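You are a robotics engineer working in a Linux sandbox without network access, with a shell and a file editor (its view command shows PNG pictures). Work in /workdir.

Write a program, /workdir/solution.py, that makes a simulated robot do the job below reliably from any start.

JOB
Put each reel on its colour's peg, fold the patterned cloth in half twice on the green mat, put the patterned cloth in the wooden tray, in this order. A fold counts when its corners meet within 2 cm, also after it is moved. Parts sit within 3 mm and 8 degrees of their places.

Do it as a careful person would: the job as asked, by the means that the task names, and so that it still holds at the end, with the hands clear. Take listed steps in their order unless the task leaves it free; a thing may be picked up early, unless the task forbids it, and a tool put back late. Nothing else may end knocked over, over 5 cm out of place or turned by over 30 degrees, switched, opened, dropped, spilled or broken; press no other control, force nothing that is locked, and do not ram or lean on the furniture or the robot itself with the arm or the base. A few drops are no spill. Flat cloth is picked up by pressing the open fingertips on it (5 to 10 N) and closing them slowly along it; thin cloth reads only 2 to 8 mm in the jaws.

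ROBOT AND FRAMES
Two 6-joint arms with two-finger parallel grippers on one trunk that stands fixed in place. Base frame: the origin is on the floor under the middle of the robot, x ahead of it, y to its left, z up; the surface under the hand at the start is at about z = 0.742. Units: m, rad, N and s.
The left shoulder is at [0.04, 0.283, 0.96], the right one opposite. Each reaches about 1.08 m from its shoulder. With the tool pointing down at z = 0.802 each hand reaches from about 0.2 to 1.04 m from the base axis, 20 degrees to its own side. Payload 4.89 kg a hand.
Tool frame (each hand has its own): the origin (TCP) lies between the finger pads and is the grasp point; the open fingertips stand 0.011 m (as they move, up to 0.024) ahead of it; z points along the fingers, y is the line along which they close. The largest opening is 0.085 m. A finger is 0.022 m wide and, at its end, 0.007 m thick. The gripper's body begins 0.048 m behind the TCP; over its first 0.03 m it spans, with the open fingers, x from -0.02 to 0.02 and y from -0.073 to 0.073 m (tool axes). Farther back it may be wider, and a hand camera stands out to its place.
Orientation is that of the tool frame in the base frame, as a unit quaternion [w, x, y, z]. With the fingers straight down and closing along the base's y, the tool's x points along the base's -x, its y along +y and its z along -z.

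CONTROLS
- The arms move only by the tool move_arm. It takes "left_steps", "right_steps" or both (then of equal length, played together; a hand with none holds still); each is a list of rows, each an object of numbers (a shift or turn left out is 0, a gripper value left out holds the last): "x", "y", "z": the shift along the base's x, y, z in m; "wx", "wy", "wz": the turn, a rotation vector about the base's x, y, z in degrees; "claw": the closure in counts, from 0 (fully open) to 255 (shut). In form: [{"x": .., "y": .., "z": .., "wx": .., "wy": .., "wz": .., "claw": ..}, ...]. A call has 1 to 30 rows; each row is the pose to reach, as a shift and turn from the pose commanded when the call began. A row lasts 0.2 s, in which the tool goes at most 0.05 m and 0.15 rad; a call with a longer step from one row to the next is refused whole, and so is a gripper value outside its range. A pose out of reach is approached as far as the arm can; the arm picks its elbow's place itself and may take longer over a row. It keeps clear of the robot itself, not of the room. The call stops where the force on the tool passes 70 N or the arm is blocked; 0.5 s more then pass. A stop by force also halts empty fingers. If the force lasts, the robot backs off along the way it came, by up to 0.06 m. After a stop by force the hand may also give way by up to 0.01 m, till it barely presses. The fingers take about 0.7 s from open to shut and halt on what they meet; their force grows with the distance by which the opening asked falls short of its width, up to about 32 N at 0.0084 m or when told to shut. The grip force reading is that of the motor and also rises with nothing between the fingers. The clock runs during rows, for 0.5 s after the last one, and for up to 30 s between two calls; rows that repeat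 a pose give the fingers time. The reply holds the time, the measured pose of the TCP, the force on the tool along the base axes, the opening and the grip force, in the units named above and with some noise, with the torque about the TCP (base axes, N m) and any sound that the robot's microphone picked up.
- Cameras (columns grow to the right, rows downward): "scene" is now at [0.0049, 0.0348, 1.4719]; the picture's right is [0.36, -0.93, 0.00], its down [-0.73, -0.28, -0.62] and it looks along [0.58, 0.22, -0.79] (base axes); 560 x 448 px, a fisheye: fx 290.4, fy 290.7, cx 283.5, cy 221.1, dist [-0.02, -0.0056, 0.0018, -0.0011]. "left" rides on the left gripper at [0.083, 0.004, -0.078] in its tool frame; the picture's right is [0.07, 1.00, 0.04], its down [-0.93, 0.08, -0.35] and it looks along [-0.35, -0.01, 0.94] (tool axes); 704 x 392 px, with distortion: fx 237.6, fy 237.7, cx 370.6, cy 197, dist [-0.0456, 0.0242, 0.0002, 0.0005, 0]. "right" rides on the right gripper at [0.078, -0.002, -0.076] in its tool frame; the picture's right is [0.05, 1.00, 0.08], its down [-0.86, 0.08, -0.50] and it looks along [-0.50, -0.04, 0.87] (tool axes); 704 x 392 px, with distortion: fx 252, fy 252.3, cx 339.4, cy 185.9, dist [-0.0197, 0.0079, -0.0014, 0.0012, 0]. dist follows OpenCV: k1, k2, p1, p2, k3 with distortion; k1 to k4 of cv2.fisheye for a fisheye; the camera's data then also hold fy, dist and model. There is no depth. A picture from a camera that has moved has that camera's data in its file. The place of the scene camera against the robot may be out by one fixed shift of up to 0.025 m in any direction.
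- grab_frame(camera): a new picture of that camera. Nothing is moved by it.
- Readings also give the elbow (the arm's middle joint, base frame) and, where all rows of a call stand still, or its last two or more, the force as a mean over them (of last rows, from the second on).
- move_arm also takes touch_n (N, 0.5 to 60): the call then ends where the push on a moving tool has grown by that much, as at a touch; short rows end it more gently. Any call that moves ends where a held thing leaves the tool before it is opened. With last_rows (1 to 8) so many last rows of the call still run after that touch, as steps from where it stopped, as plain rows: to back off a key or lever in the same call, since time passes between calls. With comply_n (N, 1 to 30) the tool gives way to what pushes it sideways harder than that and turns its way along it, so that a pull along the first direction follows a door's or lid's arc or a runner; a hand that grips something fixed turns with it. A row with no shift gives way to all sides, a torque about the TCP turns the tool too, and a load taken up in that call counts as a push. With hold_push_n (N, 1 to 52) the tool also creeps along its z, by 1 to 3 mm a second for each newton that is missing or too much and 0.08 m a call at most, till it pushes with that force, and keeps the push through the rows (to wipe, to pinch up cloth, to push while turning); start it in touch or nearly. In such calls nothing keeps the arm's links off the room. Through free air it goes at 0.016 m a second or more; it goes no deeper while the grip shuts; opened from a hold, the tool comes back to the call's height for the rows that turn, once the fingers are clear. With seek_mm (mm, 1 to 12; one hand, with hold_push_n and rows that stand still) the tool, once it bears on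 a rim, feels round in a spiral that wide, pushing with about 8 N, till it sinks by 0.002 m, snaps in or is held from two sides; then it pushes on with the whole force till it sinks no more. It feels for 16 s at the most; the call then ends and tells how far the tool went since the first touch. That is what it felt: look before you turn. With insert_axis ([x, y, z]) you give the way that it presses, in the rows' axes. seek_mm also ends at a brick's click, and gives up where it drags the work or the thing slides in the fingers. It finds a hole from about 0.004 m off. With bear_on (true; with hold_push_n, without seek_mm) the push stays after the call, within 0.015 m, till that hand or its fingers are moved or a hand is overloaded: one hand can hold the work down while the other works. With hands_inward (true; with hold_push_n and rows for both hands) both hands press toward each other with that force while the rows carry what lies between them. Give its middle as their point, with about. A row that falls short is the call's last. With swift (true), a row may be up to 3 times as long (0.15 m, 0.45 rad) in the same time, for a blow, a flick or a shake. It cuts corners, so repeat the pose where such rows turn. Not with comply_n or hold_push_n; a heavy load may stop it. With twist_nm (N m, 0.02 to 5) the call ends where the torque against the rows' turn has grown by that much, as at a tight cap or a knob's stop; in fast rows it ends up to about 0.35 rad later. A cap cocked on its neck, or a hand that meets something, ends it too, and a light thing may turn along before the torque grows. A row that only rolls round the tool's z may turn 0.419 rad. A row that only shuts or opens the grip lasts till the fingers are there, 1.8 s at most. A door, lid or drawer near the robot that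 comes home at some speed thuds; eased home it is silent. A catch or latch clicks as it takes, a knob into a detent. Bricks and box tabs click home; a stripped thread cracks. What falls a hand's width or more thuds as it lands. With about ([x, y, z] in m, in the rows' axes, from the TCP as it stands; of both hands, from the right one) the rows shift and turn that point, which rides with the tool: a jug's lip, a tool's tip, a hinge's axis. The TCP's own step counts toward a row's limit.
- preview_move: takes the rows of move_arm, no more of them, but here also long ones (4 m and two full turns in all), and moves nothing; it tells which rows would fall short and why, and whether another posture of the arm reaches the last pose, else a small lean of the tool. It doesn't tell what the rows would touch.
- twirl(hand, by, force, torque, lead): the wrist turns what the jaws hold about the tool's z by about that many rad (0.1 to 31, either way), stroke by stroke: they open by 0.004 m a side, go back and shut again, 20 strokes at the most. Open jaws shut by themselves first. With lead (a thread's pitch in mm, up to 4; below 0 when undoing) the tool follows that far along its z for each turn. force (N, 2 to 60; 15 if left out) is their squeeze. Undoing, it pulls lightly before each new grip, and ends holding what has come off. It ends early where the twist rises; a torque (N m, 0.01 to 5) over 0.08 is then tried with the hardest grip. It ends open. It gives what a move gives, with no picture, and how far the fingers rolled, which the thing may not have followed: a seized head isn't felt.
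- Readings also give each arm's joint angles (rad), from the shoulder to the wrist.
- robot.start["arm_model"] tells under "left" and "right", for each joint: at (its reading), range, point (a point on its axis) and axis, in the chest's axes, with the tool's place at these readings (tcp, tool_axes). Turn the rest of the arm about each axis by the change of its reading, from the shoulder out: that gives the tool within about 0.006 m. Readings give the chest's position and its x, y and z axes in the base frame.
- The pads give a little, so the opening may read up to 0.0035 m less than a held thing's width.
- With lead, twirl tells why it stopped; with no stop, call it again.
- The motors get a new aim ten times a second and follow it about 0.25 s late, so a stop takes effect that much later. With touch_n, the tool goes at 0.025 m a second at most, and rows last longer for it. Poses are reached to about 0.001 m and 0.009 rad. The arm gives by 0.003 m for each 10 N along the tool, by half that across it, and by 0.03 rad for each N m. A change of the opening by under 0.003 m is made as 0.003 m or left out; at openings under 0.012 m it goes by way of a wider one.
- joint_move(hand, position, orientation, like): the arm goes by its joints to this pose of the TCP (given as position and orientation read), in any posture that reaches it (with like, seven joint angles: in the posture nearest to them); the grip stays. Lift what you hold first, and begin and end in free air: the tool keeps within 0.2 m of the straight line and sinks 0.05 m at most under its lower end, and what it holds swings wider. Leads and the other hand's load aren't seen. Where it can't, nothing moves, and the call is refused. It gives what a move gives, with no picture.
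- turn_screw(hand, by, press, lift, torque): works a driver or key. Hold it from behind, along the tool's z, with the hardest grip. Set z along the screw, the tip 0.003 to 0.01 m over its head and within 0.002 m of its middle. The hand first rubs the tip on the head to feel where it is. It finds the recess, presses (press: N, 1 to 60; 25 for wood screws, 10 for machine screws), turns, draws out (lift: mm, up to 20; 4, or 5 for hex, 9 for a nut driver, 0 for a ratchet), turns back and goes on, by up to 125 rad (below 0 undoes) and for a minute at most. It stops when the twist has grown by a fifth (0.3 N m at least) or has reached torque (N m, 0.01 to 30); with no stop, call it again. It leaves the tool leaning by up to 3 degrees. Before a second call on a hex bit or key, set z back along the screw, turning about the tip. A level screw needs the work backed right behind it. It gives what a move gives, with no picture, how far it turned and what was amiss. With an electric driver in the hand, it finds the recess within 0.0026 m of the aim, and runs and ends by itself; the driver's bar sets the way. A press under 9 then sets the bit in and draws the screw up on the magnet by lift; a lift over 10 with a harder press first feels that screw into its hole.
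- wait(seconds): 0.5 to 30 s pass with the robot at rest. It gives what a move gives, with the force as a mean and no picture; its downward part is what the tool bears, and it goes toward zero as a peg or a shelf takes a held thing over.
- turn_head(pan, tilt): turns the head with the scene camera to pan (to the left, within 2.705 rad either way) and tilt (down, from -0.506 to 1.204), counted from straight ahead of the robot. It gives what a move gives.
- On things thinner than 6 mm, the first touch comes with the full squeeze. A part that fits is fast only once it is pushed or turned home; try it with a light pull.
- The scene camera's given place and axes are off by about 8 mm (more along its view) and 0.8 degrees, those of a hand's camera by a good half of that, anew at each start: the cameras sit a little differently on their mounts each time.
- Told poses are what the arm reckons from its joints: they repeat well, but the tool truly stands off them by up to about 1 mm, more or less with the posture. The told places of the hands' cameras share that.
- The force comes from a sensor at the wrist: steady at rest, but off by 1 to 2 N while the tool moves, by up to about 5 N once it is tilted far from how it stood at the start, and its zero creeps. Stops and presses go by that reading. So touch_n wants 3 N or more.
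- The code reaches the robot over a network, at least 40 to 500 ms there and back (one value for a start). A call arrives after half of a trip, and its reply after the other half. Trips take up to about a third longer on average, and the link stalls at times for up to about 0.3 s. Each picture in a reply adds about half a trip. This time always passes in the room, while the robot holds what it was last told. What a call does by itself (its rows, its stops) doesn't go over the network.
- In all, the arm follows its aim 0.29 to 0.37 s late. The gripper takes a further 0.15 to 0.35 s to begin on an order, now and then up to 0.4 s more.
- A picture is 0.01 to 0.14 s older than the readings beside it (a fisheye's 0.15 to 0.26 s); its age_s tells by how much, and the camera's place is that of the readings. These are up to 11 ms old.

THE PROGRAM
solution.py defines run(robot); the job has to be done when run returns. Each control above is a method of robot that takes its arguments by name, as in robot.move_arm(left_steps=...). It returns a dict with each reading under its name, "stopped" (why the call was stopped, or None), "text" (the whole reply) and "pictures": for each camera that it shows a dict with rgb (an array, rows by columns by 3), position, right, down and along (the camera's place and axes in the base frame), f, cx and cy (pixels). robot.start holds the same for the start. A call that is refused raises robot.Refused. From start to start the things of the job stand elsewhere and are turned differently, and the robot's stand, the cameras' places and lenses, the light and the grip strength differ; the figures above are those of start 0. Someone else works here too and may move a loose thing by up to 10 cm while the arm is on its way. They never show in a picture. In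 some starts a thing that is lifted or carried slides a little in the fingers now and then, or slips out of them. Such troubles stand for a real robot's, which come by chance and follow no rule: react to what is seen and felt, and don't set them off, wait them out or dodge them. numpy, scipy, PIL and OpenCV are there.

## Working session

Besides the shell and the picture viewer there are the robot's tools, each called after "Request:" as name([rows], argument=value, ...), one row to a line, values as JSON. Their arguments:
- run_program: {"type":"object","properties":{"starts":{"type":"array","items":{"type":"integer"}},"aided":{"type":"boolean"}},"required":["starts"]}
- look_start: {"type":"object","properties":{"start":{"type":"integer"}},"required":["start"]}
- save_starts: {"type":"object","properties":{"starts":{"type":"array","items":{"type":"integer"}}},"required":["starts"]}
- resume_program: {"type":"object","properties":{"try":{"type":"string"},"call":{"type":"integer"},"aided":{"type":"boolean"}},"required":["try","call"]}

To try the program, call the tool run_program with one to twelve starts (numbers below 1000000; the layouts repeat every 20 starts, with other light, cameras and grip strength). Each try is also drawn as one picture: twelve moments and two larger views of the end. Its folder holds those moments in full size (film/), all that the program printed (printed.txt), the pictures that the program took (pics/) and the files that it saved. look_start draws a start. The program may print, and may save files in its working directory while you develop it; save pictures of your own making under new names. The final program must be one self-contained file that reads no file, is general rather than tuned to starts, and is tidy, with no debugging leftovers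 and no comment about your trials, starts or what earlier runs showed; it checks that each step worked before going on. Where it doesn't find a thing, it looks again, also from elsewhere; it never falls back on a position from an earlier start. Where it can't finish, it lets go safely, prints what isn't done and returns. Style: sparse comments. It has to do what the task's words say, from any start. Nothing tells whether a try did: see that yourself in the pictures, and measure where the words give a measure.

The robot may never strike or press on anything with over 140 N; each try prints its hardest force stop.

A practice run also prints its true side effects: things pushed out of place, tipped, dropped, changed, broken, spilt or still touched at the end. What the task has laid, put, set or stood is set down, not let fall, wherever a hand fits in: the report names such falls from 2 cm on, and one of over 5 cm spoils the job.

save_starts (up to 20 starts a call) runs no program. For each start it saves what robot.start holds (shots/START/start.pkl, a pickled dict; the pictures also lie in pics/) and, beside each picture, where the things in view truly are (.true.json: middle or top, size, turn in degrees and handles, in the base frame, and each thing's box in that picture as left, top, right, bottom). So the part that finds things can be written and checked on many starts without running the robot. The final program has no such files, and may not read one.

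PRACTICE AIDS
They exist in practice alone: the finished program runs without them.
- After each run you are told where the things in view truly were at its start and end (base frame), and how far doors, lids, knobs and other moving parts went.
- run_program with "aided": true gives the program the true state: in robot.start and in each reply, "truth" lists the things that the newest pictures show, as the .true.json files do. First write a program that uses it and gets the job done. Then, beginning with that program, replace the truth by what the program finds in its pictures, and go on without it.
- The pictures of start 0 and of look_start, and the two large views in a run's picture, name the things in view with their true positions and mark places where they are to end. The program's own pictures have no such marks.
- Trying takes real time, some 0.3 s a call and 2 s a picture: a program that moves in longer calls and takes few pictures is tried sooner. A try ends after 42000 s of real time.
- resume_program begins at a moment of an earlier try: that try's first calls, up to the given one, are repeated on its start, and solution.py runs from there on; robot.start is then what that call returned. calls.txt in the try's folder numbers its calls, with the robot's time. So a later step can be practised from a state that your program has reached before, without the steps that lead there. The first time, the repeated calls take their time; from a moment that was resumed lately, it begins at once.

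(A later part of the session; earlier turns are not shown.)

View /workdir/runs/066_start2000/film.png

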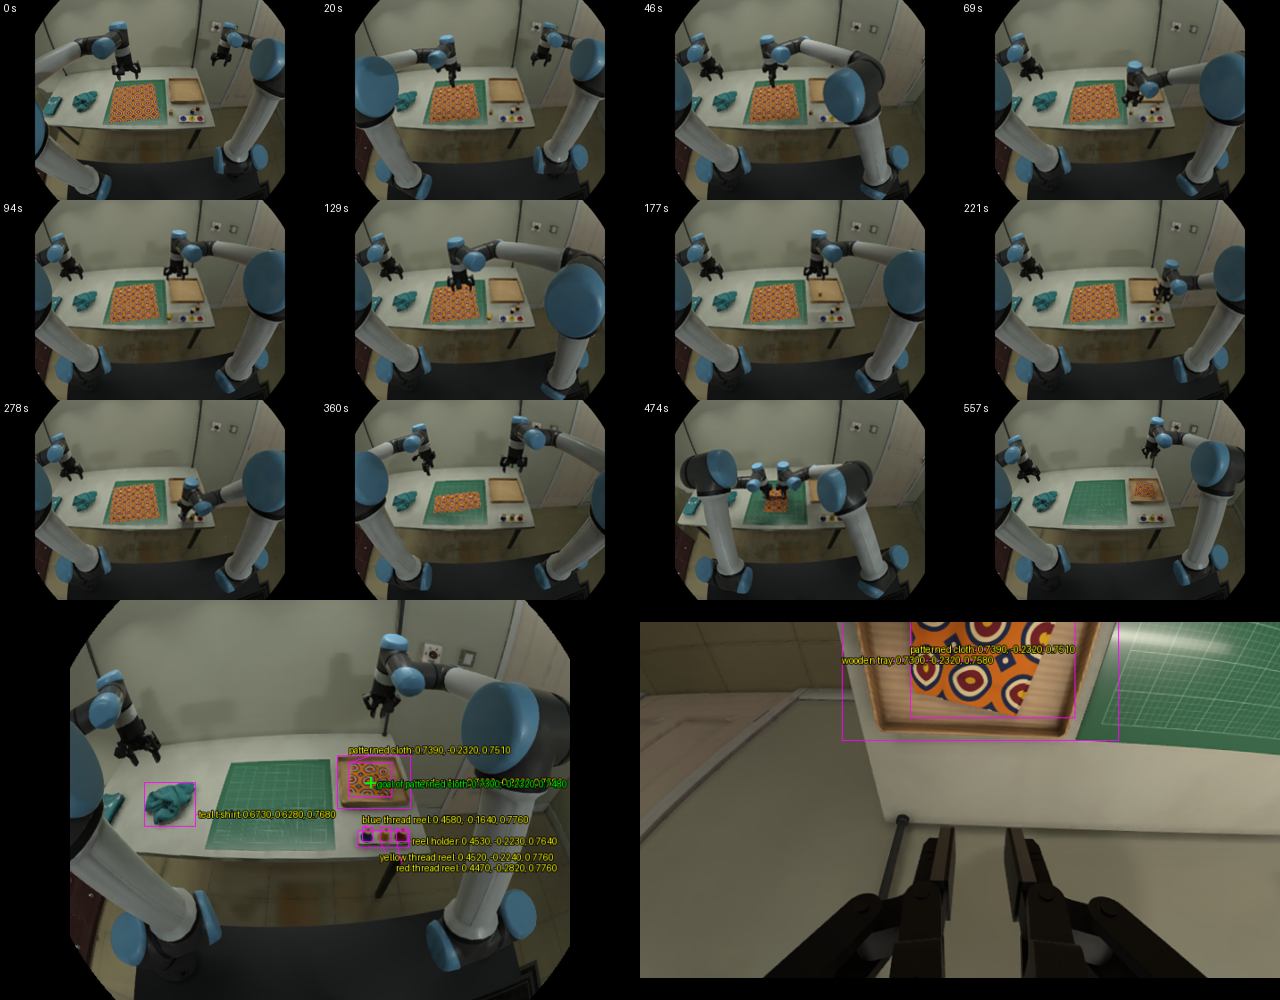

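View /workdir/runs/066_start2002/film.png

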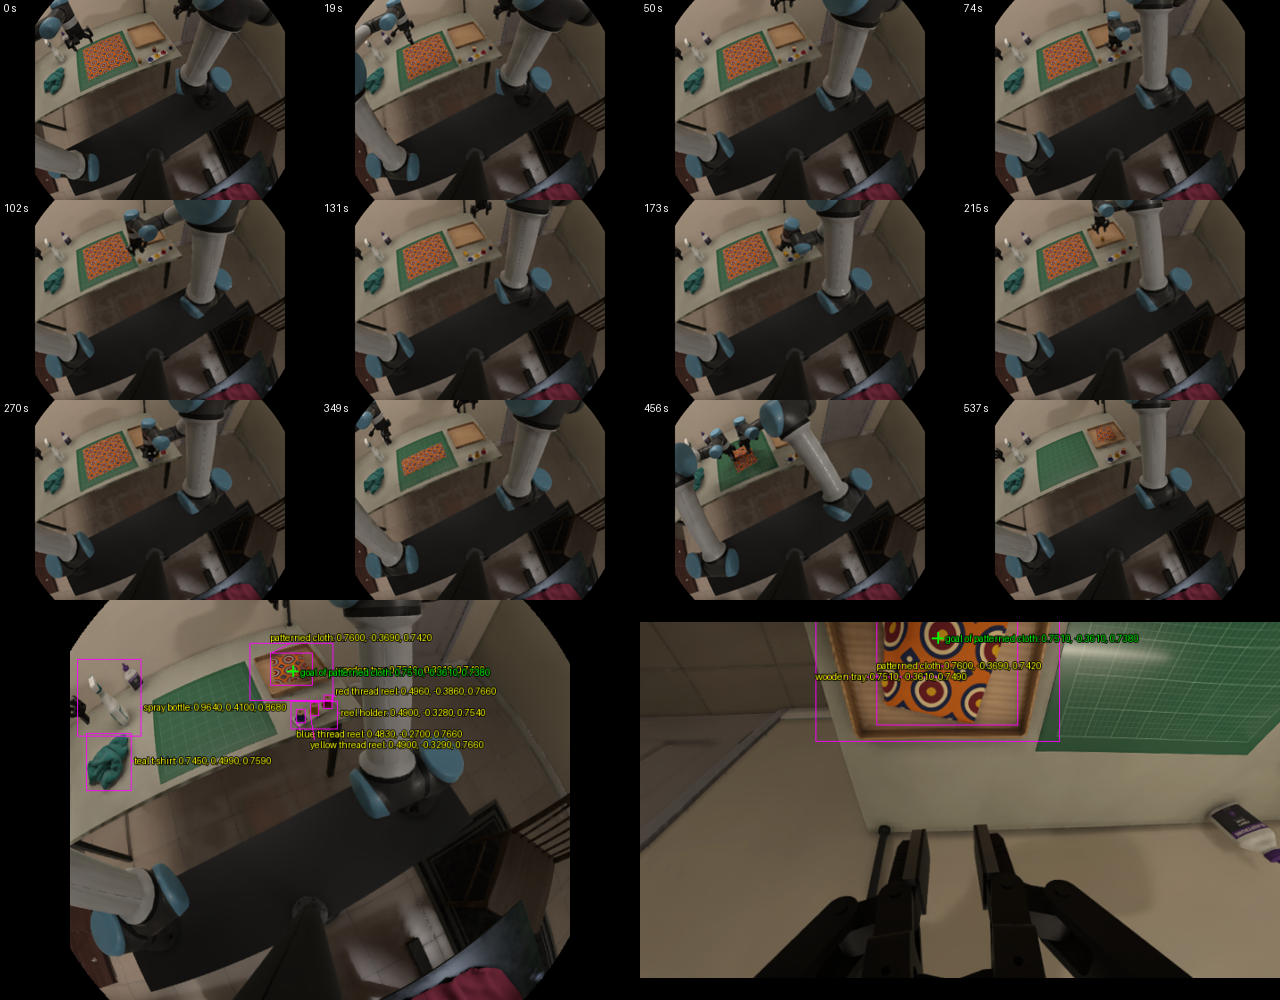

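View /workdir/runs/066_start2009/film.png

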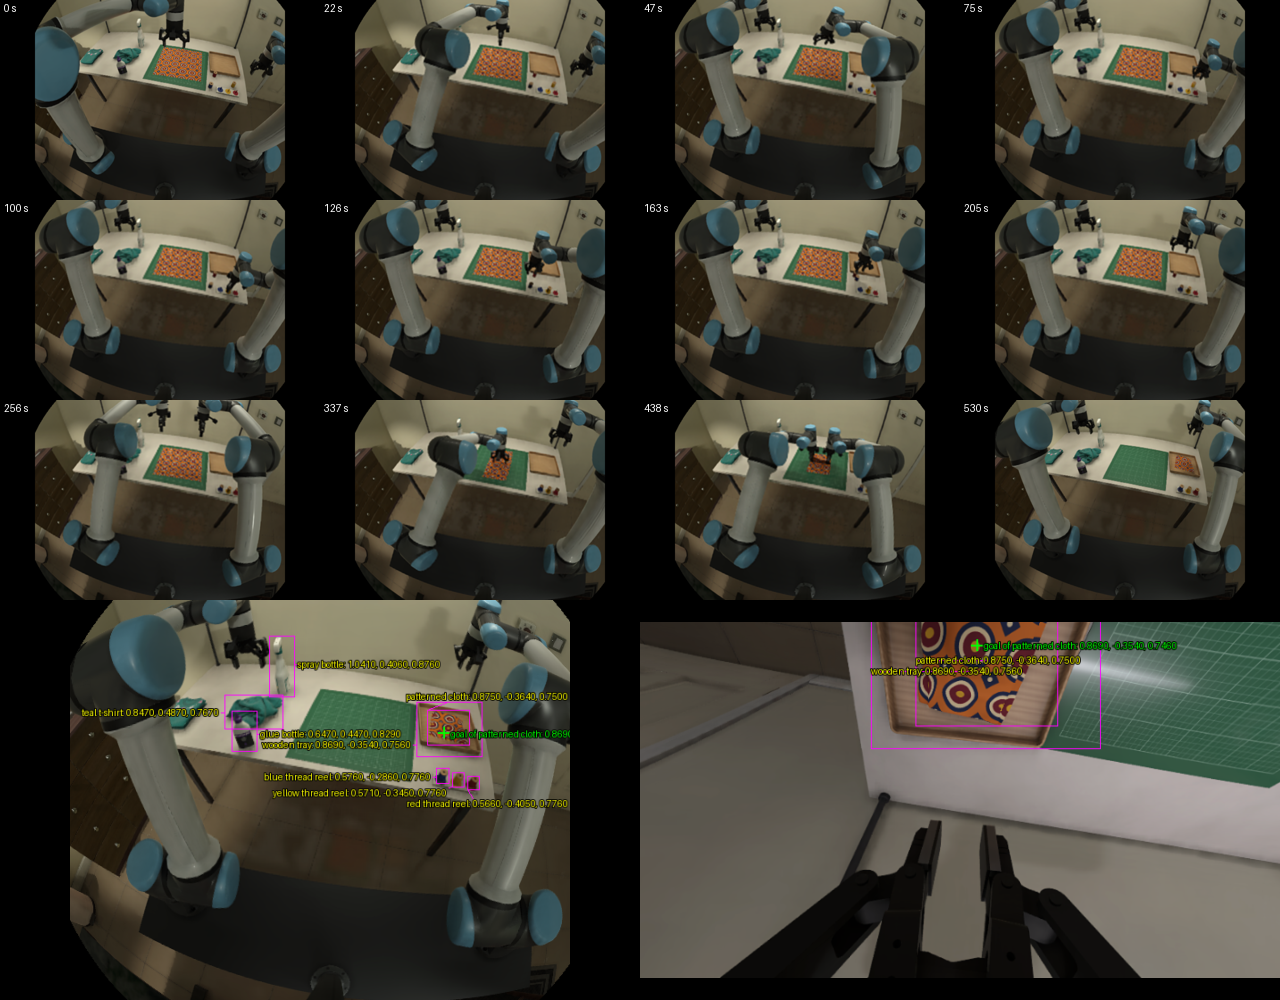

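Request:
run_program(starts=[2010,2011,2012,2013,2014,2015,2016,2017,2018,2019])

```text
start 2010: the program ran to its end; ended at 466 s after 222 calls; force stops 0; side effects: none; picture: runs/067_start2010/film.png
truly, at the start (base frame, m): blue thread reel middle [0.705, -0.115, 0.756], turned -115.0 degrees; yellow thread reel middle [0.678, -0.184, 0.756], turned -122.0 degrees; red thread reel middle [0.709, -0.067, 0.756], turned 31.0 degrees; patterned cloth middle [0.752, 0.193, 0.737], its own corners [[0.951, 0.035, 0.736], [0.912, 0.39, 0.736], [0.554, 0.352, 0.736], [0.593, -0.005, 0.736]], 100% lying open; green mat top [0.77, 0.221, 0.736], turned 94.0 degrees; order tray top [0.914, -0.16, 0.74], turned -101.0 degrees; reel holder middle [0.601, -0.185, 0.756], turned -75.0 degrees; wooden tray middle [0.914, -0.16, 0.75], turned -101.0 degrees
truly, at the end (base frame, m): blue thread reel middle [0.586, -0.127, 0.768], turned -151.0 degrees; yellow thread reel middle [0.602, -0.184, 0.768], turned -170.0 degrees; red thread reel middle [0.617, -0.241, 0.768], turned -77.0 degrees; patterned cloth middle [0.925, -0.163, 0.743], its own corners [[0.882, -0.053, 0.741], [0.876, -0.058, 0.74], [0.881, -0.053, 0.74], [0.88, -0.056, 0.741]], 22% lying open; green mat top [0.77, 0.221, 0.736], turned 94.0 degrees; order tray top [0.914, -0.16, 0.74], turned -101.0 degrees; wooden tray middle [0.914, -0.16, 0.75], turned -101.0 degrees; teal t-shirt middle [0.727, 0.683, 0.76], its own corners (two of the hem, then the upper outer ends) [[0.745, 0.676, 0.735], [0.707, 0.732, 0.736], [0.683, 0.767, 0.74], [0.798, 0.615, 0.735]], the middle of its top edge [0.719, 0.798, 0.736], 24% lying open; reel holder middle [0.601, -0.184, 0.756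], turned -75.0 degrees

start 2011: the program ran to its end; ended at 437 s after 240 calls; force stops 0; side effects: none; picture: runs/067_start2011/film.png
truly, at the start (base frame, m): blue thread reel middle [0.537, -0.279, 0.761], turned 87.0 degrees; yellow thread reel middle [0.49, -0.426, 0.761], turned 171.0 degrees; red thread reel middle [0.517, -0.359, 0.761], turned -63.0 degrees; patterned cloth middle [0.656, 0.022, 0.743], its own corners [[0.828, -0.165, 0.742], [0.845, 0.191, 0.742], [0.485, 0.209, 0.742], [0.469, -0.15, 0.742]], 100% lying open; green mat top [0.664, 0.051, 0.742], turned 85.0 degrees; order tray top [0.7, -0.332, 0.745], turned -99.0 degrees; reel holder middle [0.437, -0.323, 0.761], turned -95.0 degrees; wooden tray middle [0.7, -0.332, 0.756], turned -99.0 degrees
truly, at the end (base frame, m): blue thread reel middle [0.441, -0.264, 0.773], turned 142.0 degrees; yellow thread reel middle [0.436, -0.322, 0.773], turned -136.0 degrees; red thread reel middle [0.432, -0.379, 0.773], turned -15.0 degrees; patterned cloth middle [0.712, -0.336, 0.748], its own corners [[0.672, -0.226, 0.747], [0.667, -0.232, 0.745], [0.668, -0.226, 0.746], [0.669, -0.229, 0.746]], 22% lying open; green mat top [0.664, 0.051, 0.742], turned 85.0 degrees; order tray top [0.7, -0.332, 0.745], turned -99.0 degrees; wooden tray middle [0.7, -0.332, 0.756], turned -99.0 degrees; teal t-shirt middle [0.693, 0.515, 0.766], its own corners (two of the hem, then the upper outer ends) [[0.71, 0.505, 0.741], [0.681, 0.566, 0.741], [0.663, 0.604, 0.745], [0.752, 0.436, 0.741]], the middle of its top edge [0.702, 0.629, 0.741], 24% lying open; glue bottle middle [1.014, -0.38, 0.827], turned 54.0 degrees; reel holder middle [0.437, -0.322, 0.761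], turned -94.0 degrees

start 2012: the program ran to its end; ended at 441 s after 239 calls; force stops 0; side effects: none; picture: runs/067_start2012/film.png
truly, at the start (base frame, m): blue thread reel middle [0.557, -0.378, 0.763], turned -26.0 degrees; yellow thread reel middle [0.588, -0.118, 0.763], turned 122.0 degrees; red thread reel middle [0.619, -0.188, 0.763], turned -146.0 degrees; patterned cloth middle [0.701, 0.127, 0.743], its own corners [[0.87, -0.063, 0.743], [0.893, 0.293, 0.743], [0.534, 0.318, 0.743], [0.51, -0.041, 0.743]], 100% lying open; green mat top [0.728, 0.125, 0.743], turned 85.0 degrees; order tray top [0.787, -0.276, 0.746], turned -102.0 degrees; reel holder middle [0.506, -0.244, 0.763], turned -106.0 degrees; wooden tray middle [0.787, -0.276, 0.755], turned -102.0 degrees
truly, at the end (base frame, m): blue thread reel middle [0.523, -0.185, 0.776], turned 10.0 degrees; yellow thread reel middle [0.506, -0.244, 0.776], turned 158.0 degrees; red thread reel middle [0.489, -0.303, 0.776], turned -110.0 degrees; patterned cloth middle [0.785, -0.285, 0.749], its own corners [[0.726, -0.189, 0.747], [0.723, -0.195, 0.746], [0.726, -0.182, 0.746], [0.731, -0.185, 0.747]], 21% lying open; green mat top [0.728, 0.125, 0.743], turned 85.0 degrees; order tray top [0.787, -0.276, 0.746], turned -102.0 degrees; wooden tray middle [0.787, -0.276, 0.755], turned -102.0 degrees; teal t-shirt middle [0.757, 0.588, 0.766], its own corners (two of the hem, then the upper outer ends) [[0.774, 0.579, 0.742], [0.745, 0.64, 0.742], [0.726, 0.678, 0.746], [0.816, 0.51, 0.742]], the middle of its top edge [0.766, 0.703, 0.742], 24% lying open; glue bottle middle [1.091, -0.118, 0.828], turned 82.0 degrees; spray bottle middle [0.978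, 0.532, 0.876], turned 102.0 degrees; reel holder middle [0.506, -0.244, 0.763], turned -106.0 degrees

start 2013: the program ran to its end; ended at 372 s after 222 calls; force stops 0; side effects: none; picture: runs/067_start2013/film.png
truly, at the start (base frame, m): blue thread reel middle [0.512, -0.167, 0.76], turned 139.0 degrees; yellow thread reel middle [0.515, -0.294, 0.76], turned -11.0 degrees; red thread reel middle [0.486, -0.4, 0.76], turned 39.0 degrees; patterned cloth middle [0.703, 0.082, 0.742], its own corners [[0.893, -0.086, 0.742], [0.874, 0.269, 0.742], [0.515, 0.252, 0.742], [0.533, -0.107, 0.742]], 100% lying open; green mat top [0.683, 0.089, 0.742], turned 85.0 degrees; order tray top [0.69, -0.302, 0.745], turned -97.0 degrees; wooden tray middle [0.69, -0.302, 0.754], turned -97.0 degrees; reel holder middle [0.45, -0.286, 0.76], turned -101.0 degrees; spray bottle middle [1.009, -0.379, 0.874], turned -51.0 degrees
truly, at the end (base frame, m): blue thread reel middle [0.46, -0.231, 0.772], turned -178.0 degrees; yellow thread reel middle [0.449, -0.287, 0.772], turned 37.0 degrees; red thread reel middle [0.438, -0.342, 0.772], turned 83.0 degrees; patterned cloth middle [0.698, -0.309, 0.747], its own corners [[0.646, -0.204, 0.746], [0.645, -0.208, 0.745], [0.645, -0.203, 0.745], [0.644, -0.205, 0.746]], 22% lying open; green mat top [0.683, 0.089, 0.742], turned 85.0 degrees; order tray top [0.69, -0.302, 0.745], turned -97.0 degrees; wooden tray middle [0.69, -0.302, 0.754], turned -97.0 degrees; teal t-shirt middle [0.714, 0.552, 0.765], its own corners (two of the hem, then the upper outer ends) [[0.731, 0.542, 0.741], [0.702, 0.604, 0.741], [0.684, 0.642, 0.745], [0.773, 0.473, 0.74]], the middle of its top edge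 [0.724, 0.666, 0.741], 24% lying open; spray bottle middle [1.009, -0.379, 0.874], turned -51.0 degrees; reel holder middle [0.45, -0.286, 0.76], turned -101.0 degrees

start 2014: the program ran to its end; ended at 470 s after 222 calls; force stops 0; side effects: none; picture: runs/067_start2014/film.png
truly, at the start (base frame, m): blue thread reel middle [0.665, -0.449, 0.759], turned 54.0 degrees; yellow thread reel middle [0.75, -0.246, 0.759], turned -2.0 degrees; red thread reel middle [0.747, -0.363, 0.759], turned -70.0 degrees; patterned cloth middle [0.871, 0.029, 0.739], its own corners [[1.057, -0.144, 0.739], [1.046, 0.213, 0.739], [0.686, 0.203, 0.739], [0.698, -0.157, 0.739]], 100% lying open; green mat top [0.845, 0.058, 0.738], turned 88.0 degrees; order tray top [0.964, -0.324, 0.741], turned -82.0 degrees; reel holder middle [0.648, -0.324, 0.759], turned -87.0 degrees; glue bottle middle [0.653, 0.46, 0.824], turned -117.0 degrees
truly, at the end (base frame, m): blue thread reel middle [0.645, -0.262, 0.771], turned 42.0 degrees; yellow thread reel middle [0.648, -0.325, 0.771], turned -50.0 degrees; red thread reel middle [0.651, -0.386, 0.771], turned -118.0 degrees; patterned cloth middle [0.97, -0.322, 0.744], its own corners [[0.889, -0.233, 0.742], [0.893, -0.241, 0.741], [0.892, -0.234, 0.742], [0.892, -0.234, 0.742]], 22% lying open; green mat top [0.845, 0.058, 0.738], turned 88.0 degrees; order tray top [0.964, -0.324, 0.741], turned -82.0 degrees; glue bottle middle [0.653, 0.46, 0.824], turned -117.0 degrees; wooden tray middle [0.964, -0.324, 0.75], turned -82.0 degrees; teal t-shirt middle [0.844, 0.522, 0.762], its own corners (two of the hem, then the upper outer ends) [[0.862, 0.514, 0.737], [0.829, 0.573, 0.738], [0.809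, 0.61, 0.742], [0.909, 0.447, 0.737]], the middle of its top edge [0.847, 0.637, 0.738], 24% lying open; spray bottle middle [1.039, 0.449, 0.871], turned -45.0 degrees; reel holder middle [0.648, -0.324, 0.759], turned -87.0 degrees

start 2015: the program ran to its end; ended at 405 s after 234 calls; force stops 0; side effects: none; picture: runs/067_start2015/film.png
truly, at the start (base frame, m): blue thread reel middle [0.621, -0.242, 0.767], turned 71.0 degrees; yellow thread reel middle [0.611, -0.454, 0.767], turned -54.0 degrees; red thread reel middle [0.574, -0.333, 0.767], turned 160.0 degrees; patterned cloth middle [0.718, 0.052, 0.748], its own corners [[0.9, -0.124, 0.748], [0.896, 0.232, 0.748], [0.536, 0.23, 0.748], [0.541, -0.13, 0.748]], 100% lying open; green mat top [0.69, 0.032, 0.747], turned 86.0 degrees; order tray top [0.799, -0.365, 0.751], turned -108.0 degrees; reel holder middle [0.468, -0.339, 0.767], turned -106.0 degrees; wooden tray middle [0.799, -0.365, 0.761], turned -108.0 degrees
truly, at the end (base frame, m): blue thread reel middle [0.485, -0.281, 0.78], turned 107.0 degrees; yellow thread reel middle [0.468, -0.339, 0.78], turned -21.0 degrees; red thread reel middle [0.451, -0.397, 0.78], turned -164.0 degrees; patterned cloth middle [0.805, -0.373, 0.754], its own corners [[0.761, -0.265, 0.752], [0.771, -0.263, 0.751], [0.773, -0.257, 0.751], [0.761, -0.264, 0.752]], 24% lying open; green mat top [0.69, 0.032, 0.747], turned 86.0 degrees; order tray top [0.799, -0.365, 0.751], turned -108.0 degrees; wooden tray middle [0.799, -0.365, 0.761], turned -108.0 degrees; teal t-shirt middle [0.709, 0.496, 0.771], its own corners (two of the hem, then the upper outer ends) [[0.726, 0.487, 0.747], [0.696, 0.547, 0.747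], [0.677, 0.585, 0.751], [0.77, 0.419, 0.746]], the middle of its top edge [0.716, 0.611, 0.747], 24% lying open

start 2016: the program ran to its end; ended at 444 s after 222 calls; force stops 0; side effects: none; picture: runs/067_start2016/film.png
truly, at the start (base frame, m): blue thread reel middle [0.678, -0.112, 0.76], turned -13.0 degrees; yellow thread reel middle [0.694, -0.024, 0.76], turned -53.0 degrees; red thread reel middle [0.661, -0.283, 0.76], turned 4.0 degrees; patterned cloth middle [0.76, 0.255, 0.741], its own corners [[0.955, 0.092, 0.741], [0.925, 0.448, 0.741], [0.566, 0.419, 0.741], [0.596, 0.061, 0.741]], 100% lying open; green mat top [0.762, 0.237, 0.741], turned 95.0 degrees; order tray top [0.858, -0.146, 0.744], turned -81.0 degrees; reel holder middle [0.606, -0.164, 0.76], turned -70.0 degrees
truly, at the end (base frame, m): blue thread reel middle [0.586, -0.108, 0.773], turned -42.0 degrees; yellow thread reel middle [0.606, -0.165, 0.773], turned -59.0 degrees; red thread reel middle [0.627, -0.221, 0.773], turned -14.0 degrees; patterned cloth middle [0.863, -0.154, 0.747], its own corners [[0.776, -0.073, 0.745], [0.775, -0.082, 0.744], [0.775, -0.074, 0.744], [0.775, -0.08, 0.745]], 22% lying open; green mat top [0.762, 0.237, 0.741], turned 95.0 degrees; order tray top [0.858, -0.146, 0.744], turned -81.0 degrees; wooden tray middle [0.858, -0.146, 0.754], turned -81.0 degrees; teal t-shirt middle [0.709, 0.698, 0.764], its own corners (two of the hem, then the upper outer ends) [[0.727, 0.692, 0.74], [0.688, 0.747, 0.74], [0.663, 0.781, 0.744], [0.781, 0.631, 0.739]], the middle of its top edge [0.698, 0.812, 0.74], 24% lying open; spray bottle middle [0.911, 0.675, 0.873], turned 131.0 degrees; reel holder middle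 [0.606, -0.164, 0.76], turned -70.0 degrees

start 2017: the program ran to its end; ended at 478 s after 222 calls; force stops 0; side effects: none; picture: runs/067_start2017/film.png
truly, at the start (base frame, m): blue thread reel middle [0.603, -0.427, 0.767], turned 121.0 degrees; yellow thread reel middle [0.624, -0.197, 0.767], turned 152.0 degrees; red thread reel middle [0.618, -0.261, 0.767], turned -97.0 degrees; patterned cloth middle [0.734, 0.106, 0.748], its own corners [[0.929, -0.057, 0.748], [0.899, 0.299, 0.748], [0.54, 0.27, 0.748], [0.57, -0.088, 0.748]], 100% lying open; green mat top [0.724, 0.081, 0.747], turned 90.0 degrees; order tray top [0.812, -0.317, 0.75], turned -94.0 degrees; reel holder middle [0.519, -0.311, 0.767], turned -96.0 degrees; wooden tray middle [0.812, -0.317, 0.76], turned -94.0 degrees
truly, at the end (base frame, m): blue thread reel middle [0.527, -0.251, 0.78], turned 169.0 degrees; yellow thread reel middle [0.52, -0.311, 0.78], turned -161.0 degrees; red thread reel middle [0.513, -0.372, 0.78], turned -91.0 degrees; patterned cloth middle [0.816, -0.323, 0.756], its own corners [[0.75, -0.226, 0.751], [0.753, -0.258, 0.75], [0.766, -0.211, 0.751], [0.749, -0.228, 0.75]], 21% lying open; green mat top [0.724, 0.081, 0.747], turned 90.0 degrees; order tray top [0.812, -0.317, 0.75], turned -94.0 degrees; wooden tray middle [0.812, -0.317, 0.76], turned -94.0 degrees; teal t-shirt middle [0.711, 0.545, 0.771], its own corners (two of the hem, then the upper outer ends) [[0.729, 0.538, 0.747], [0.695, 0.596, 0.747], [0.673, 0.632, 0.751], [0.777, 0.473, 0.746]], the middle of its top edge [0.71, 0.66, 0.747], 24% lying open; reel holder middle [0.519, -0.311, 0.767], turned -96.0 degrees

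start 2018: the program ran to its end; ended at 423 s after 234 calls; force stops 0; side effects: none; picture: runs/067_start2018/film.png
truly, at the start (base frame, m): blue thread reel middle [0.624, -0.299, 0.762], turned 177.0 degrees; yellow thread reel middle [0.695, -0.226, 0.762], turned 150.0 degrees; red thread reel middle [0.646, -0.026, 0.762], turned -31.0 degrees; patterned cloth middle [0.823, 0.25, 0.743], its own corners [[1.006, 0.075, 0.743], [0.999, 0.432, 0.743], [0.639, 0.426, 0.743], [0.646, 0.067, 0.743]], 100% lying open; green mat top [0.82, 0.226, 0.743], turned 91.0 degrees; order tray top [0.895, -0.159, 0.746], turned -78.0 degrees; reel holder middle [0.631, -0.168, 0.762], turned -88.0 degrees; wooden tray middle [0.895, -0.159, 0.756], turned -78.0 degrees
truly, at the end (base frame, m): blue thread reel middle [0.63, -0.11, 0.774], turned -153.0 degrees; yellow thread reel middle [0.632, -0.168, 0.774], turned -156.0 degrees; red thread reel middle [0.633, -0.226, 0.774], turned 16.0 degrees; patterned cloth middle [0.901, -0.163, 0.749], its own corners [[0.813, -0.084, 0.747], [0.81, -0.089, 0.746], [0.81, -0.086, 0.746], [0.817, -0.085, 0.747]], 24% lying open; green mat top [0.82, 0.226, 0.743], turned 91.0 degrees; order tray top [0.895, -0.159, 0.746], turned -78.0 degrees; wooden tray middle [0.895, -0.159, 0.756], turned -78.0 degrees; teal t-shirt middle [0.797, 0.69, 0.766], its own corners (two of the hem, then the upper outer ends) [[0.815, 0.683, 0.742], [0.78, 0.74, 0.742], [0.757, 0.776, 0.746], [0.865, 0.619, 0.741]], the middle of its top edge [0.794, 0.805, 0.742], 24% lying open; glue bottle middle [0.981, 0.641, 0.828], turned 102.0 degrees; reel holder middle [0.632, -0.168, 0.762], turned -88.0 degrees

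start 2019: the program ran to its end; ended at 408 s after 223 calls; force stops 0; side effects: none; picture: runs/067_start2019/film.png
truly, at the start (base frame, m): blue thread reel middle [0.705, -0.34, 0.764], turned -109.0 degrees; yellow thread reel middle [0.682, -0.424, 0.764], turned 121.0 degrees; red thread reel middle [0.689, -0.203, 0.764], turned 140.0 degrees; patterned cloth middle [0.831, 0.058, 0.744], its own corners [[0.99, -0.139, 0.744], [1.03, 0.215, 0.744], [0.672, 0.257, 0.744], [0.632, -0.101, 0.744]], 100% lying open; green mat top [0.818, 0.044, 0.743], turned 87.0 degrees; order tray top [0.875, -0.336, 0.746], turned -98.0 degrees; reel holder middle [0.611, -0.342, 0.764], turned -87.0 degrees; wooden tray middle [0.875, -0.336, 0.756], turned -98.0 degrees
truly, at the end (base frame, m): blue thread reel middle [0.608, -0.28, 0.777], turned -156.0 degrees; yellow thread reel middle [0.612, -0.343, 0.777], turned 73.0 degrees; red thread reel middle [0.615, -0.405, 0.777], turned 92.0 degrees; patterned cloth middle [0.882, -0.347, 0.749], its own corners [[0.83, -0.243, 0.747], [0.838, -0.239, 0.746], [0.831, -0.238, 0.747], [0.829, -0.244, 0.747]], 22% lying open; green mat top [0.818, 0.044, 0.743], turned 87.0 degrees; order tray top [0.875, -0.336, 0.746], turned -98.0 degrees; wooden tray middle [0.875, -0.336, 0.756], turned -98.0 degrees; teal t-shirt middle [0.828, 0.508, 0.767], its own corners (two of the hem, then the upper outer ends) [[0.845, 0.5, 0.742], [0.814, 0.559, 0.743], [0.794, 0.597, 0.747], [0.89, 0.432, 0.742]], the middle of its top edge [0.833, 0.623, 0.743], 24% lying open; glue bottle middle [1.049, 0.436, 0.829], turned 18.0 degrees; reel holder middle [0.611, -0.342, 0.764], turned -87.0 degrees
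```

```bash
cd /workdir; cat runs/067_*/printed.txt; ls runs/067_start2017 runs/067_start2017/pics | tail -50; sed -n 125,222p runs/067_start2017/calls.txt | tr '\n' ';'; ls; cat var.sh lg.sh; ls src
```

```text
123_right.json
123_right.png
132_right.json
132_right.png
143_right.json
143_right.png
146_right.json
146_right.png
150_left.json
150_left.png
152_right.json
152_right.png
155_left.json
155_left.png
173_left.json
173_left.png
175_right.json
175_right.png
180_left.json
180_left.png
187_left.json
187_left.png
189_right.json
189_right.png
192_right.json
192_right.png
209_left.json
209_left.png
211_right.json
211_right.png
215_left.json
215_left.png
227_left.json
227_left.png
229_right.json
229_right.png
234_left.json
234_left.png
240_left.json
240_left.png
242_right.json
242_right.png
247_right.json
247_right.png
250_right.json
250_right.png
261_right.json
261_right.png
264_right.json
264_right.png
125 213.5 s wait;126 213.9 s grab_frame;127 216.6 s move_arm;128 219.1 s move_arm;129 230.9 s move_arm;130 232.9 s move_arm;131 234.0 s move_arm;132 251.6 s move_arm;133 253.2 s move_arm;134 255.4 s move_arm;135 258.2 s move_arm;136 262.2 s move_arm;137 265.5 s move_arm;138 268.8 s move_arm;139 270.1 s wait;140 270.5 s grab_frame;141 272.0 s wait;142 272.3 s grab_frame;143 276.5 s move_arm;144 279.1 s move_arm;145 280.5 s wait;146 280.8 s grab_frame;147 283.3 s move_arm;148 289.7 s move_arm;149 291.1 s move_arm;150 295.7 s move_arm;151 297.1 s wait;152 297.4 s grab_frame;153 298.9 s wait;154 299.3 s grab_frame;155 302.1 s move_arm;156 303.4 s wait;157 303.7 s grab_frame;158 306.3 s move_arm;159 318.1 s move_arm;160 320.3 s move_arm;161 322.1 s move_arm;162 324.4 s move_arm;163 329.0 s move_arm;164 330.9 s move_arm;165 333.3 s move_arm;166 335.6 s move_arm;167 339.6 s move_arm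;168 341.4 s move_arm;169 344.4 s move_arm;170 347.9 s move_arm;171 349.2 s wait;172 349.6 s grab_frame;173 351.1 s wait;174 351.4 s grab_frame;175 354.2 s move_arm;176 355.6 s wait;177 355.9 s grab_frame;178 358.4 s move_arm;179 360.7 s move_arm;180 385.0 s move_arm;181 386.6 s move_arm;182 388.8 s move_arm;183 391.6 s move_arm;184 395.5 s move_arm;185 398.7 s move_arm;186 401.6 s move_arm;187 402.9 s wait;188 403.2 s grab_frame;189 404.7 s wait;190 405.1 s grab_frame;191 409.2 s move_arm;192 411.8 s move_arm;193 413.1 s wait;194 413.5 s grab_frame;195 415.9 s move_arm;196 421.4 s move_arm;197 422.8 s move_arm;198 427.4 s move_arm;199 428.7 s wait;200 429.0 s grab_frame;201 430.5 s wait;202 430.9 s grab_frame;203 435.0 s move_arm;204 438.8 s move_arm;205 440.1 s wait;206 440.5 s grab_frame;207 442.6 s move_arm;208 443.9 s wait;209 444.3 s grab_frame;210 447.7 s move_arm;211 449.5 s move_arm;212 456.1 s move_arm;213 458.5 s move_arm;214 461.1 s move_arm;215 466.7 s move_arm;216 469.5 s move_arm;217 472.5 s move_arm;218 473.8 s wait;219 474.1 s grab_frame;220 476.3 s move_arm;221 477.6 s wait;222 478.0 s grab_frame;__pycache__
crop.py
dev
ed.py
l2.sh
ld.py
lg.sh
logs.sh
mont.py
pics
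q.py
runs
shots
show.py
side.py
solution.py
src
src_024
src_028
src_045
src_060
src_063
src_064
src_066
start0
t1.py
t10.py
t11.py
t12.py
t13.py
t14.py
t15.py
t16.py
t17.py
t18.py
t19.py
t2.py
t20.py
t21.py
t22.py
t23.py
t3.py
t4.py
t5.py
t6.py
t7.py
t8.py
t9.py
var.sh
(cat src/*.py dev/dbg.py dev/trace.py dev/cal.py dev/res.py dev/${2:-g3}.py; echo "VAR = $1") > solution.py; python3 -c "import solution"
bash logs.sh "grep -vE 'keness 0.[89]|flat|gather|_grips \$|ead_on True|_reels' | sed -E 's/_grips //'" $1
a_head.py
b_arms.py
c_view.py
d_see.py
e_job.py
```

View /workdir/runs/067_start2017/film.png

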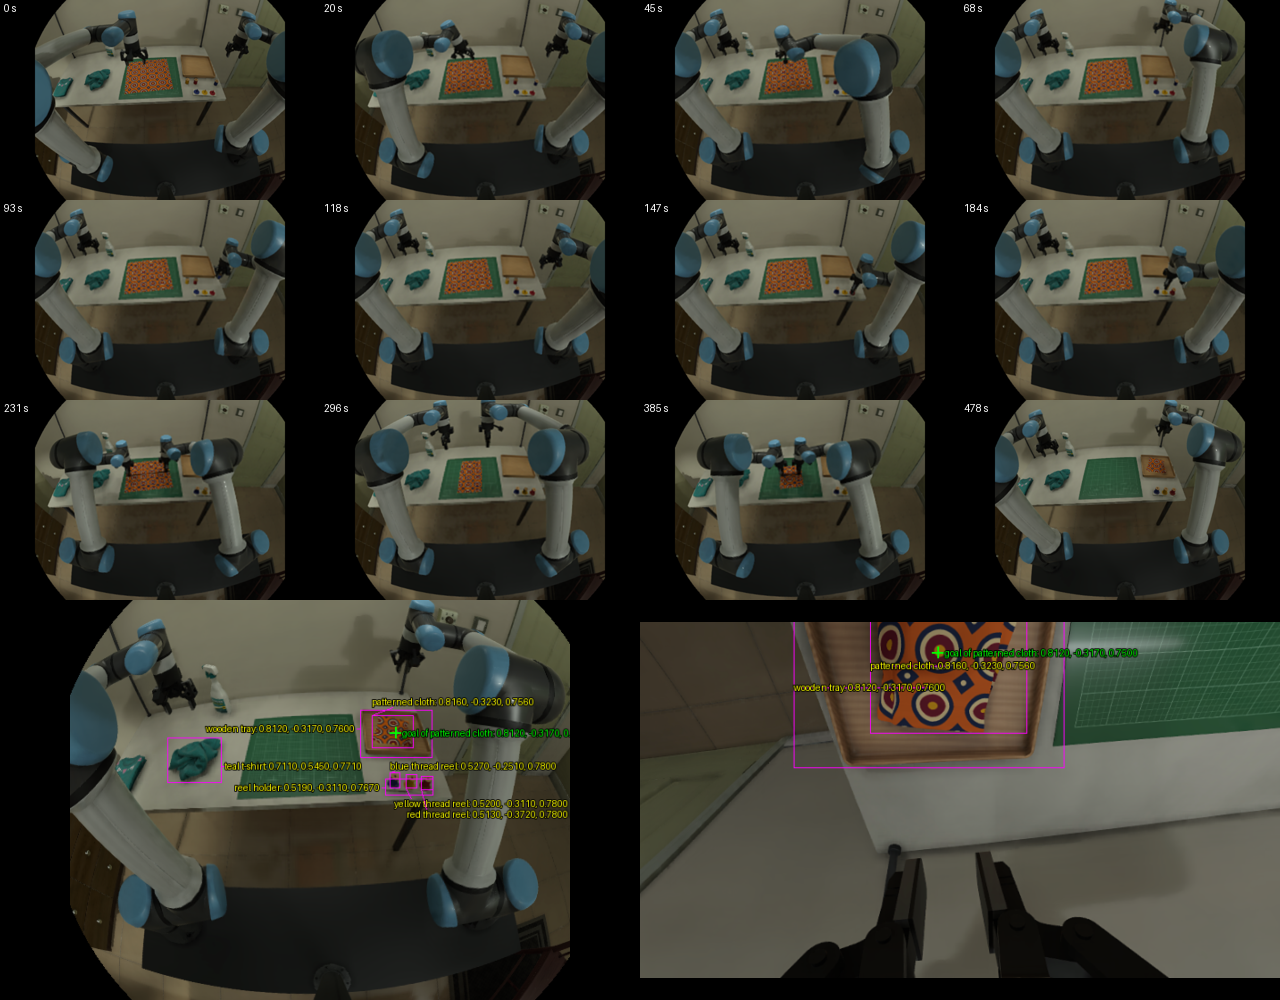

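```bash
cd /workdir; cat ld.py; cat mont.py; cat dev/dbg.py dev/trace.py dev/cal.py dev/res.py dev/h7.py; cat logs.sh; ls dev
```

```text
import pickle,glob,sys,os
os.path.exists("/tmp/m.png") and os.remove("/tmp/m.png")
exec(''.join(open(f).read() for f in sorted(glob.glob('src/*.py'))))
from PIL import Image
def load(f):
    s=pickle.load(open(f,'rb')); d=dict(s['data'],rgb=cv2.imdecode(s['png'],1))
    v=View(d,s['white'],s['tool'] and Aim(s['tool'][0],Rot.from_quat(s['tool'][1]),(s['tool']+(0.085,))[2]),s['mount']); v.true=s['true']; v.cam=s['cam']
    return v
def shots(d): return [load(f) for f in sorted(glob.glob(d+'/shot*.pkl'))]
def dirs(n=None):
    n=n or sorted(glob.glob('runs/*'))[-1][5:8]
    return sorted(glob.glob(f'runs/{n}_*'),key=lambda d:int(d.split('start')[1].split('_')[0]))
def top(im): return np.ascontiguousarray(np.clip(im*210,0,255).astype(np.uint8).transpose(1,0,2)[::-1,::-1])
def mm(a): return np.round(np.array(a) * 1000, 1).tolist()
def save(ims,cols):
    ims=ims+[ims[0]*0]*(-len(ims)%cols)
    Image.fromarray(np.vstack([np.hstack(ims[i:i+cols]) for i in range(0,len(ims),cols)])).save('/tmp/m.png')
import sys
from PIL import Image, ImageDraw
cols=int(sys.argv[1]); sc=float(sys.argv[2]); fs=sys.argv[3:]
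ims=[Image.open(f).convert('RGB') for f in fs]
w=int(max(i.width for i in ims)*sc);h=int(max(i.height for i in ims)*sc)
M=Image.new('RGB',(w*cols,h*((len(ims)+cols-1)//cols)))
for k,(i,f) in enumerate(zip(ims,fs)):
    i=i.resize((int(i.width*sc),int(i.height*sc)),Image.LANCZOS)
    ImageDraw.Draw(i).text((3,3),f.replace('runs/','').replace('pics/',''),fill=(255,255,0))
    M.paste(i,(w*(k%cols),h*(k//cols)))
M.save('/tmp/m.png')


import builtins, pickle, time
def print(*a):
    with open('log.txt', 'a') as f:
        builtins.print(*a, file=f)
TRUE = {}
def note(r):
    t = r.get('truth') or []
    if isinstance(t, dict): t = t.get('things', t)
    TRUE.update({x['name']: x for x in t})
def mm(a): return np.round(np.array(a) * 1000, 1).tolist()
SHOTS = []
class Spy:
    def __init__(s, robot):
        s.r = robot; note(robot.start)
    def __getattr__(s, k):
        f = getattr(s.r, k)
        if k not in ('move_arm', 'grab_frame', 'wait'): return f
        def g(**kw):
            r = f(**kw); note(r)
            if r['stopped'] and 'as much as was asked' not in r['stopped']: print('   STOP', r.get('t'), r['stopped'][:110])
            if 'out of reach' in r['text']: print('   REACH', [l[:260] for l in r['text'].split('\n') if 'out of reach' in l], r['left_joint angles'], r['right_joint angles'])
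            return r
        return g
_look = Arms.look
def look(self, camera):
    v = _look(self, camera)
    SHOTS.append(dict(cam=camera, data={k: x for k, x in v.data.items() if k != 'rgb'}, white=self.white[camera], mount=self.mount.get(camera),
                      tool=v.tool and (v.tool.pos, v.tool.rot.as_quat(), v.tool.opening), true=dict(TRUE), png=cv2.imencode('.png', np.asarray(v.data['rgb'], np.uint8))[1]))
    pickle.dump(SHOTS[-1], open('shot%03d.pkl' % len(SHOTS), 'wb'))
    return v
Arms.look = look

LAY = [[0.6133, 0.2043], [0.6976, 0.362], [0.6082, 0.0954], [0.5853, 0.188], [0.6611, 0.2605], [0.6413, 0.0881], [0.554, 0.0851], [0.5373, 0.1594], [0.5519, 0.0979], [0.6381, 0.1058], [0.5245, 0.197], [0.5601, 0.0233], [0.5527, 0.0938], [0.5989, 0.1041], [0.5558, 0.0738], [0.6462, 0.0249], [0.6768, 0.3335], [0.6024, 0.0502], [0.5235, 0.2016], [0.5595, 0.0319]]
def layout(robot):
    return int(np.argmin(np.linalg.norm(np.array(LAY) - robot.start['left_position'][:2], axis=1)))
def ints(a): return ','.join(str(int(round(x * 1000))) for x in a)
def gap():
    if not TRUE: return ''
    c = TRUE['patterned cloth']; C = np.array(c['own_corners']); m = 1000 * max(np.linalg.norm(p - q) for p in C for q in C)
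    if m > 450: return 'flat'
    if m > 250: return 'f1 %s %s' % (ints((C[0] - C[3])[:2]), ints((C[1] - C[2])[:2]))
    top = 1000 * (c['top_z'] - TRUE['green mat']['top'][2])
    return '[%s] MAX %d top %d' % (' '.join(ints((C[k] - C[1])[:2 + (top > 100)]) for k in (0, 3, 2)), m, top)
def after(name, say):
    f = getattr(Job, name)
    def g(self, *a, **k):
        r = f(self, *a, **k)
        try: print(name[-6:], say(self, r, *a))
        except KeyError as e: print(name, 'no', e)
        return r
    setattr(Job, name, g)
ops = lambda s: '%.1f/%.1f' % tuple(1000 * s.arms.pose(h).opening for h in HANDS)
after('thread_on', lambda s, r, home: '%s %s' % (r, ints(s.arms.pose('right').pos - home)))
after('survey_cloth', lambda s, r, *a: '%s %.2f %s' % (ints(np.linalg.norm(r.corners - np.roll(r.corners, 1, 0), axis=1)), r.filled, gap()))
after('gather', lambda s, r, *a: ops(s))
after('scoop', lambda s, r, *a: ops(s)); after('turn_up', lambda s, r, *a: ops(s))
_sweep = Job.sweep
def sweep(self, grips, yaw, *st):
    _sweep(self, grips, yaw, *st)
    if 'MAX' in gap() and (st[-1][0] == 0.29 or st[-1][1] in (0.014, 0.016)): print('  at', ints(st[-1][:2]), gap())
Job.sweep = sweep
after('likeness', lambda s, r, *a: '%.2f' % r)
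after('let_go', lambda s, r, *a: '')
after('survey_reels', lambda s, r, *a: ''.join(c[0] for c in r))
_thread = Job.thread_on
def thread_on(self, home):
    go = self.arms.go
    def spy(*a, **k):
        r = go(*a, **k)
        if 'touch_n' in k and self.arms.pose('right').pos[2] > home[2] + 0.008: print('t', ints(self.arms.pose('right').pos - home), self.arms.reading['right_wrist_force'])
        return r
    self.arms.go = spy
    try: return _thread(self, home)
    finally: del self.arms.go
Job.thread_on = thread_on
Job.sweep = _sweep

CAL = {(0.759, 0.205): {'left': ([183.0, 174.0, 172.0], [0.005779941887185815, -0.0017447010015065663, -0.00746625401730834, -0.0048390242066127034, 0.001112024569105267, 0.002790467138930661]), 'right': ([132.0, 139.0, 129.0], [-0.0072813158026122015, 0.00025538150637447295, 0.004099579171824774, 0.0018318469479015594, -0.0005065137482637613, 0.010982845027084081])}, (0.664, 0.051): {'left': ([180.0, 195.0, 164.0], [-0.0037991433073877243, -0.0008007707879991552, 0.0021347071766368527, -0.007418295500083864, -0.003798534350157267, 0.006011312518815648]), 'right': ([140.0, 142.0, 133.0], [-0.0014661945110725652, -0.0036514894107571904, 0.0006917300532312873, -0.004722164944138728, -0.0012062987140881716, -0.002279089149698135])}, (0.762, 0.237): {'left': ([153.0, 153.0, 140.0], [-0.0011196556687834672, -0.003157242653053962, -0.001472343905147661, -0.003304678178375871, 0.009867447351790924, -0.00555674229350197]), 'right': ([145.0, 144.0, 136.0], [-0.0027618379632049794, 0.00038488972540878856, -0.003551267367520831, 0.002881834705877498, 0.007963864113217095, -0.0017915414340993082])}, (0.665, 0.164): {'left': ([185.0, 177.0, 160.0], [-0.006405542730663618, -0.00026079518424030706, 0.010277369052299394, -0.0010805460186476467, -0.004304233748539849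, -0.009326438400084137]), 'right': ([150.0, 146.0, 127.0], [0.0009329822990688521, -2.7796130308838674e-05, 0.0015631873232986855, -0.0048877068462221595, -0.0022851710194822317, 0.0006150179736365443])}, (0.765, 0.145): {'left': ([222.0, 220.0, 189.0], [-0.0035579183289071014, -0.001636803537785188, 0.0032188732724975685, -0.009242517600791466, -0.005334404626167152, 0.005361068788245826]), 'right': ([195.0, 210.0, 177.0], [0.0008100403154497818, 0.0013975922988626326, -0.0028505943101108096, -0.007657934090799641, -0.007376337329514537, -0.0016964469935110344])}, (0.709, 0.191): {'left': ([147.0, 136.0, 124.0], [0.002381532552745657, 0.001602470511267941, -0.0022436379611251766, -0.004940507174463445, -0.0007125894047053855, 0.007356007032973761]), 'right': ([127.0, 128.0, 117.0], [0.00031272530068556984, -0.004204038350125428, -0.0030056267031280406, -0.004470630921127144, -0.007193396083132055, -0.0011781526750735598])}}

def resumed(robot):
    spy = Spy(robot)
    robot.start['pictures'] = {c: spy.grab_frame(camera=c)['pictures'][c] for c in ('left', 'right', 'scene')}
    job = Job(spy); m = TRUE['green mat']; t = TRUE['wooden tray']
    box = lambda x, key: Box(np.array(x[key][:2]), (np.radians(x['yaw']) + np.pi / 4) % (np.pi / 2) - np.pi / 4, np.array(x['size'][:2]))
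    job.mat, job.tray = box(m, 'top'), box(t, 'centre'); job.mat_top = m['top'][2]; job.table = job.mat_top - 0.002
    job.cloth_size = 0.359
    key = min(CAL, key=lambda k: apart(k, job.mat.centre))
    for c, (white, mount) in CAL[key].items():
        job.arms.white[c] = np.float32(white); job.arms.mount[c] = np.array(mount)
    return job

after('crease_grips', lambda s, r, c, ins, *a: '' if abs(sum(ins) - 0.053) > 1e-6 else 'err ' + ints(c.middle['left'] - np.mean(TRUE['patterned cloth']['own_corners'], 0)[:2]))
_lik = Job.likeness
def likeness(self, hand, spot):
    if hand == 'left' and 'flat' not in gap(): TRUE['tag'] = ('L', 0, spot + (0, 0.02, 0))
    r = _lik(self, hand, spot); TRUE.pop('tag', 0)
    return r
Job.likeness = likeness
def fail():
    import traceback; print([l.strip()[:90] for l in traceback.format_exc().split('\n') if l.strip()[:1] not in '~^F'][-3:])
def run(robot):
    job = Job(Spy(robot)) if robot.start['t'] < 1 else resumed(robot)
    steps = (job.get_bearings, job.survey_tray, job.fold_first, job.turn_half) if robot.start['t'] < 1 else ()
    try:
        for step in steps + (job.fold_second, job.turn_quarter, job.trail_into_tray, job.check_tray): job.attempt(step)
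        print('END', gap())
    except Exception: fail()
n=${2:-$(ls runs | tail -1 | cut -d_ -f1)}
for d in $(ls -dv runs/${n}_*); do echo -n "== ${d#runs/}: "; cat $d/log.txt | eval ${1:-cat} | tr '\n' '|' | sed -E 's/_cloth //g; s/gather 8[45][^|]*\|//g; s/keness/~/g; s/ead_on True/on/g; s/_reels/R/g; s/gather/g/g'; echo; done
base0.py
cal.py
dbg.py
e1.py
e10.py
e11.py
e12.py
e13.py
e14.py
e15.py
e16.py
e17.py
e18.py
e2.py
e3.py
e4.py
e5.py
e6.py
e7.py
e8.py
e9.py
f1.py
f2.py
f3.py
f4.py
f5.py
g1.py
g2.py
g3.py
g4.py
g5.py
g6.py
h1.py
h2.py
h3.py
h4.py
h5.py
h6.py
h6r.py
h7.py
h8.py
h9.py
lib1.py
lib2.py
lib3.py
lib4.py
res.py
trace.py
watch.py
```

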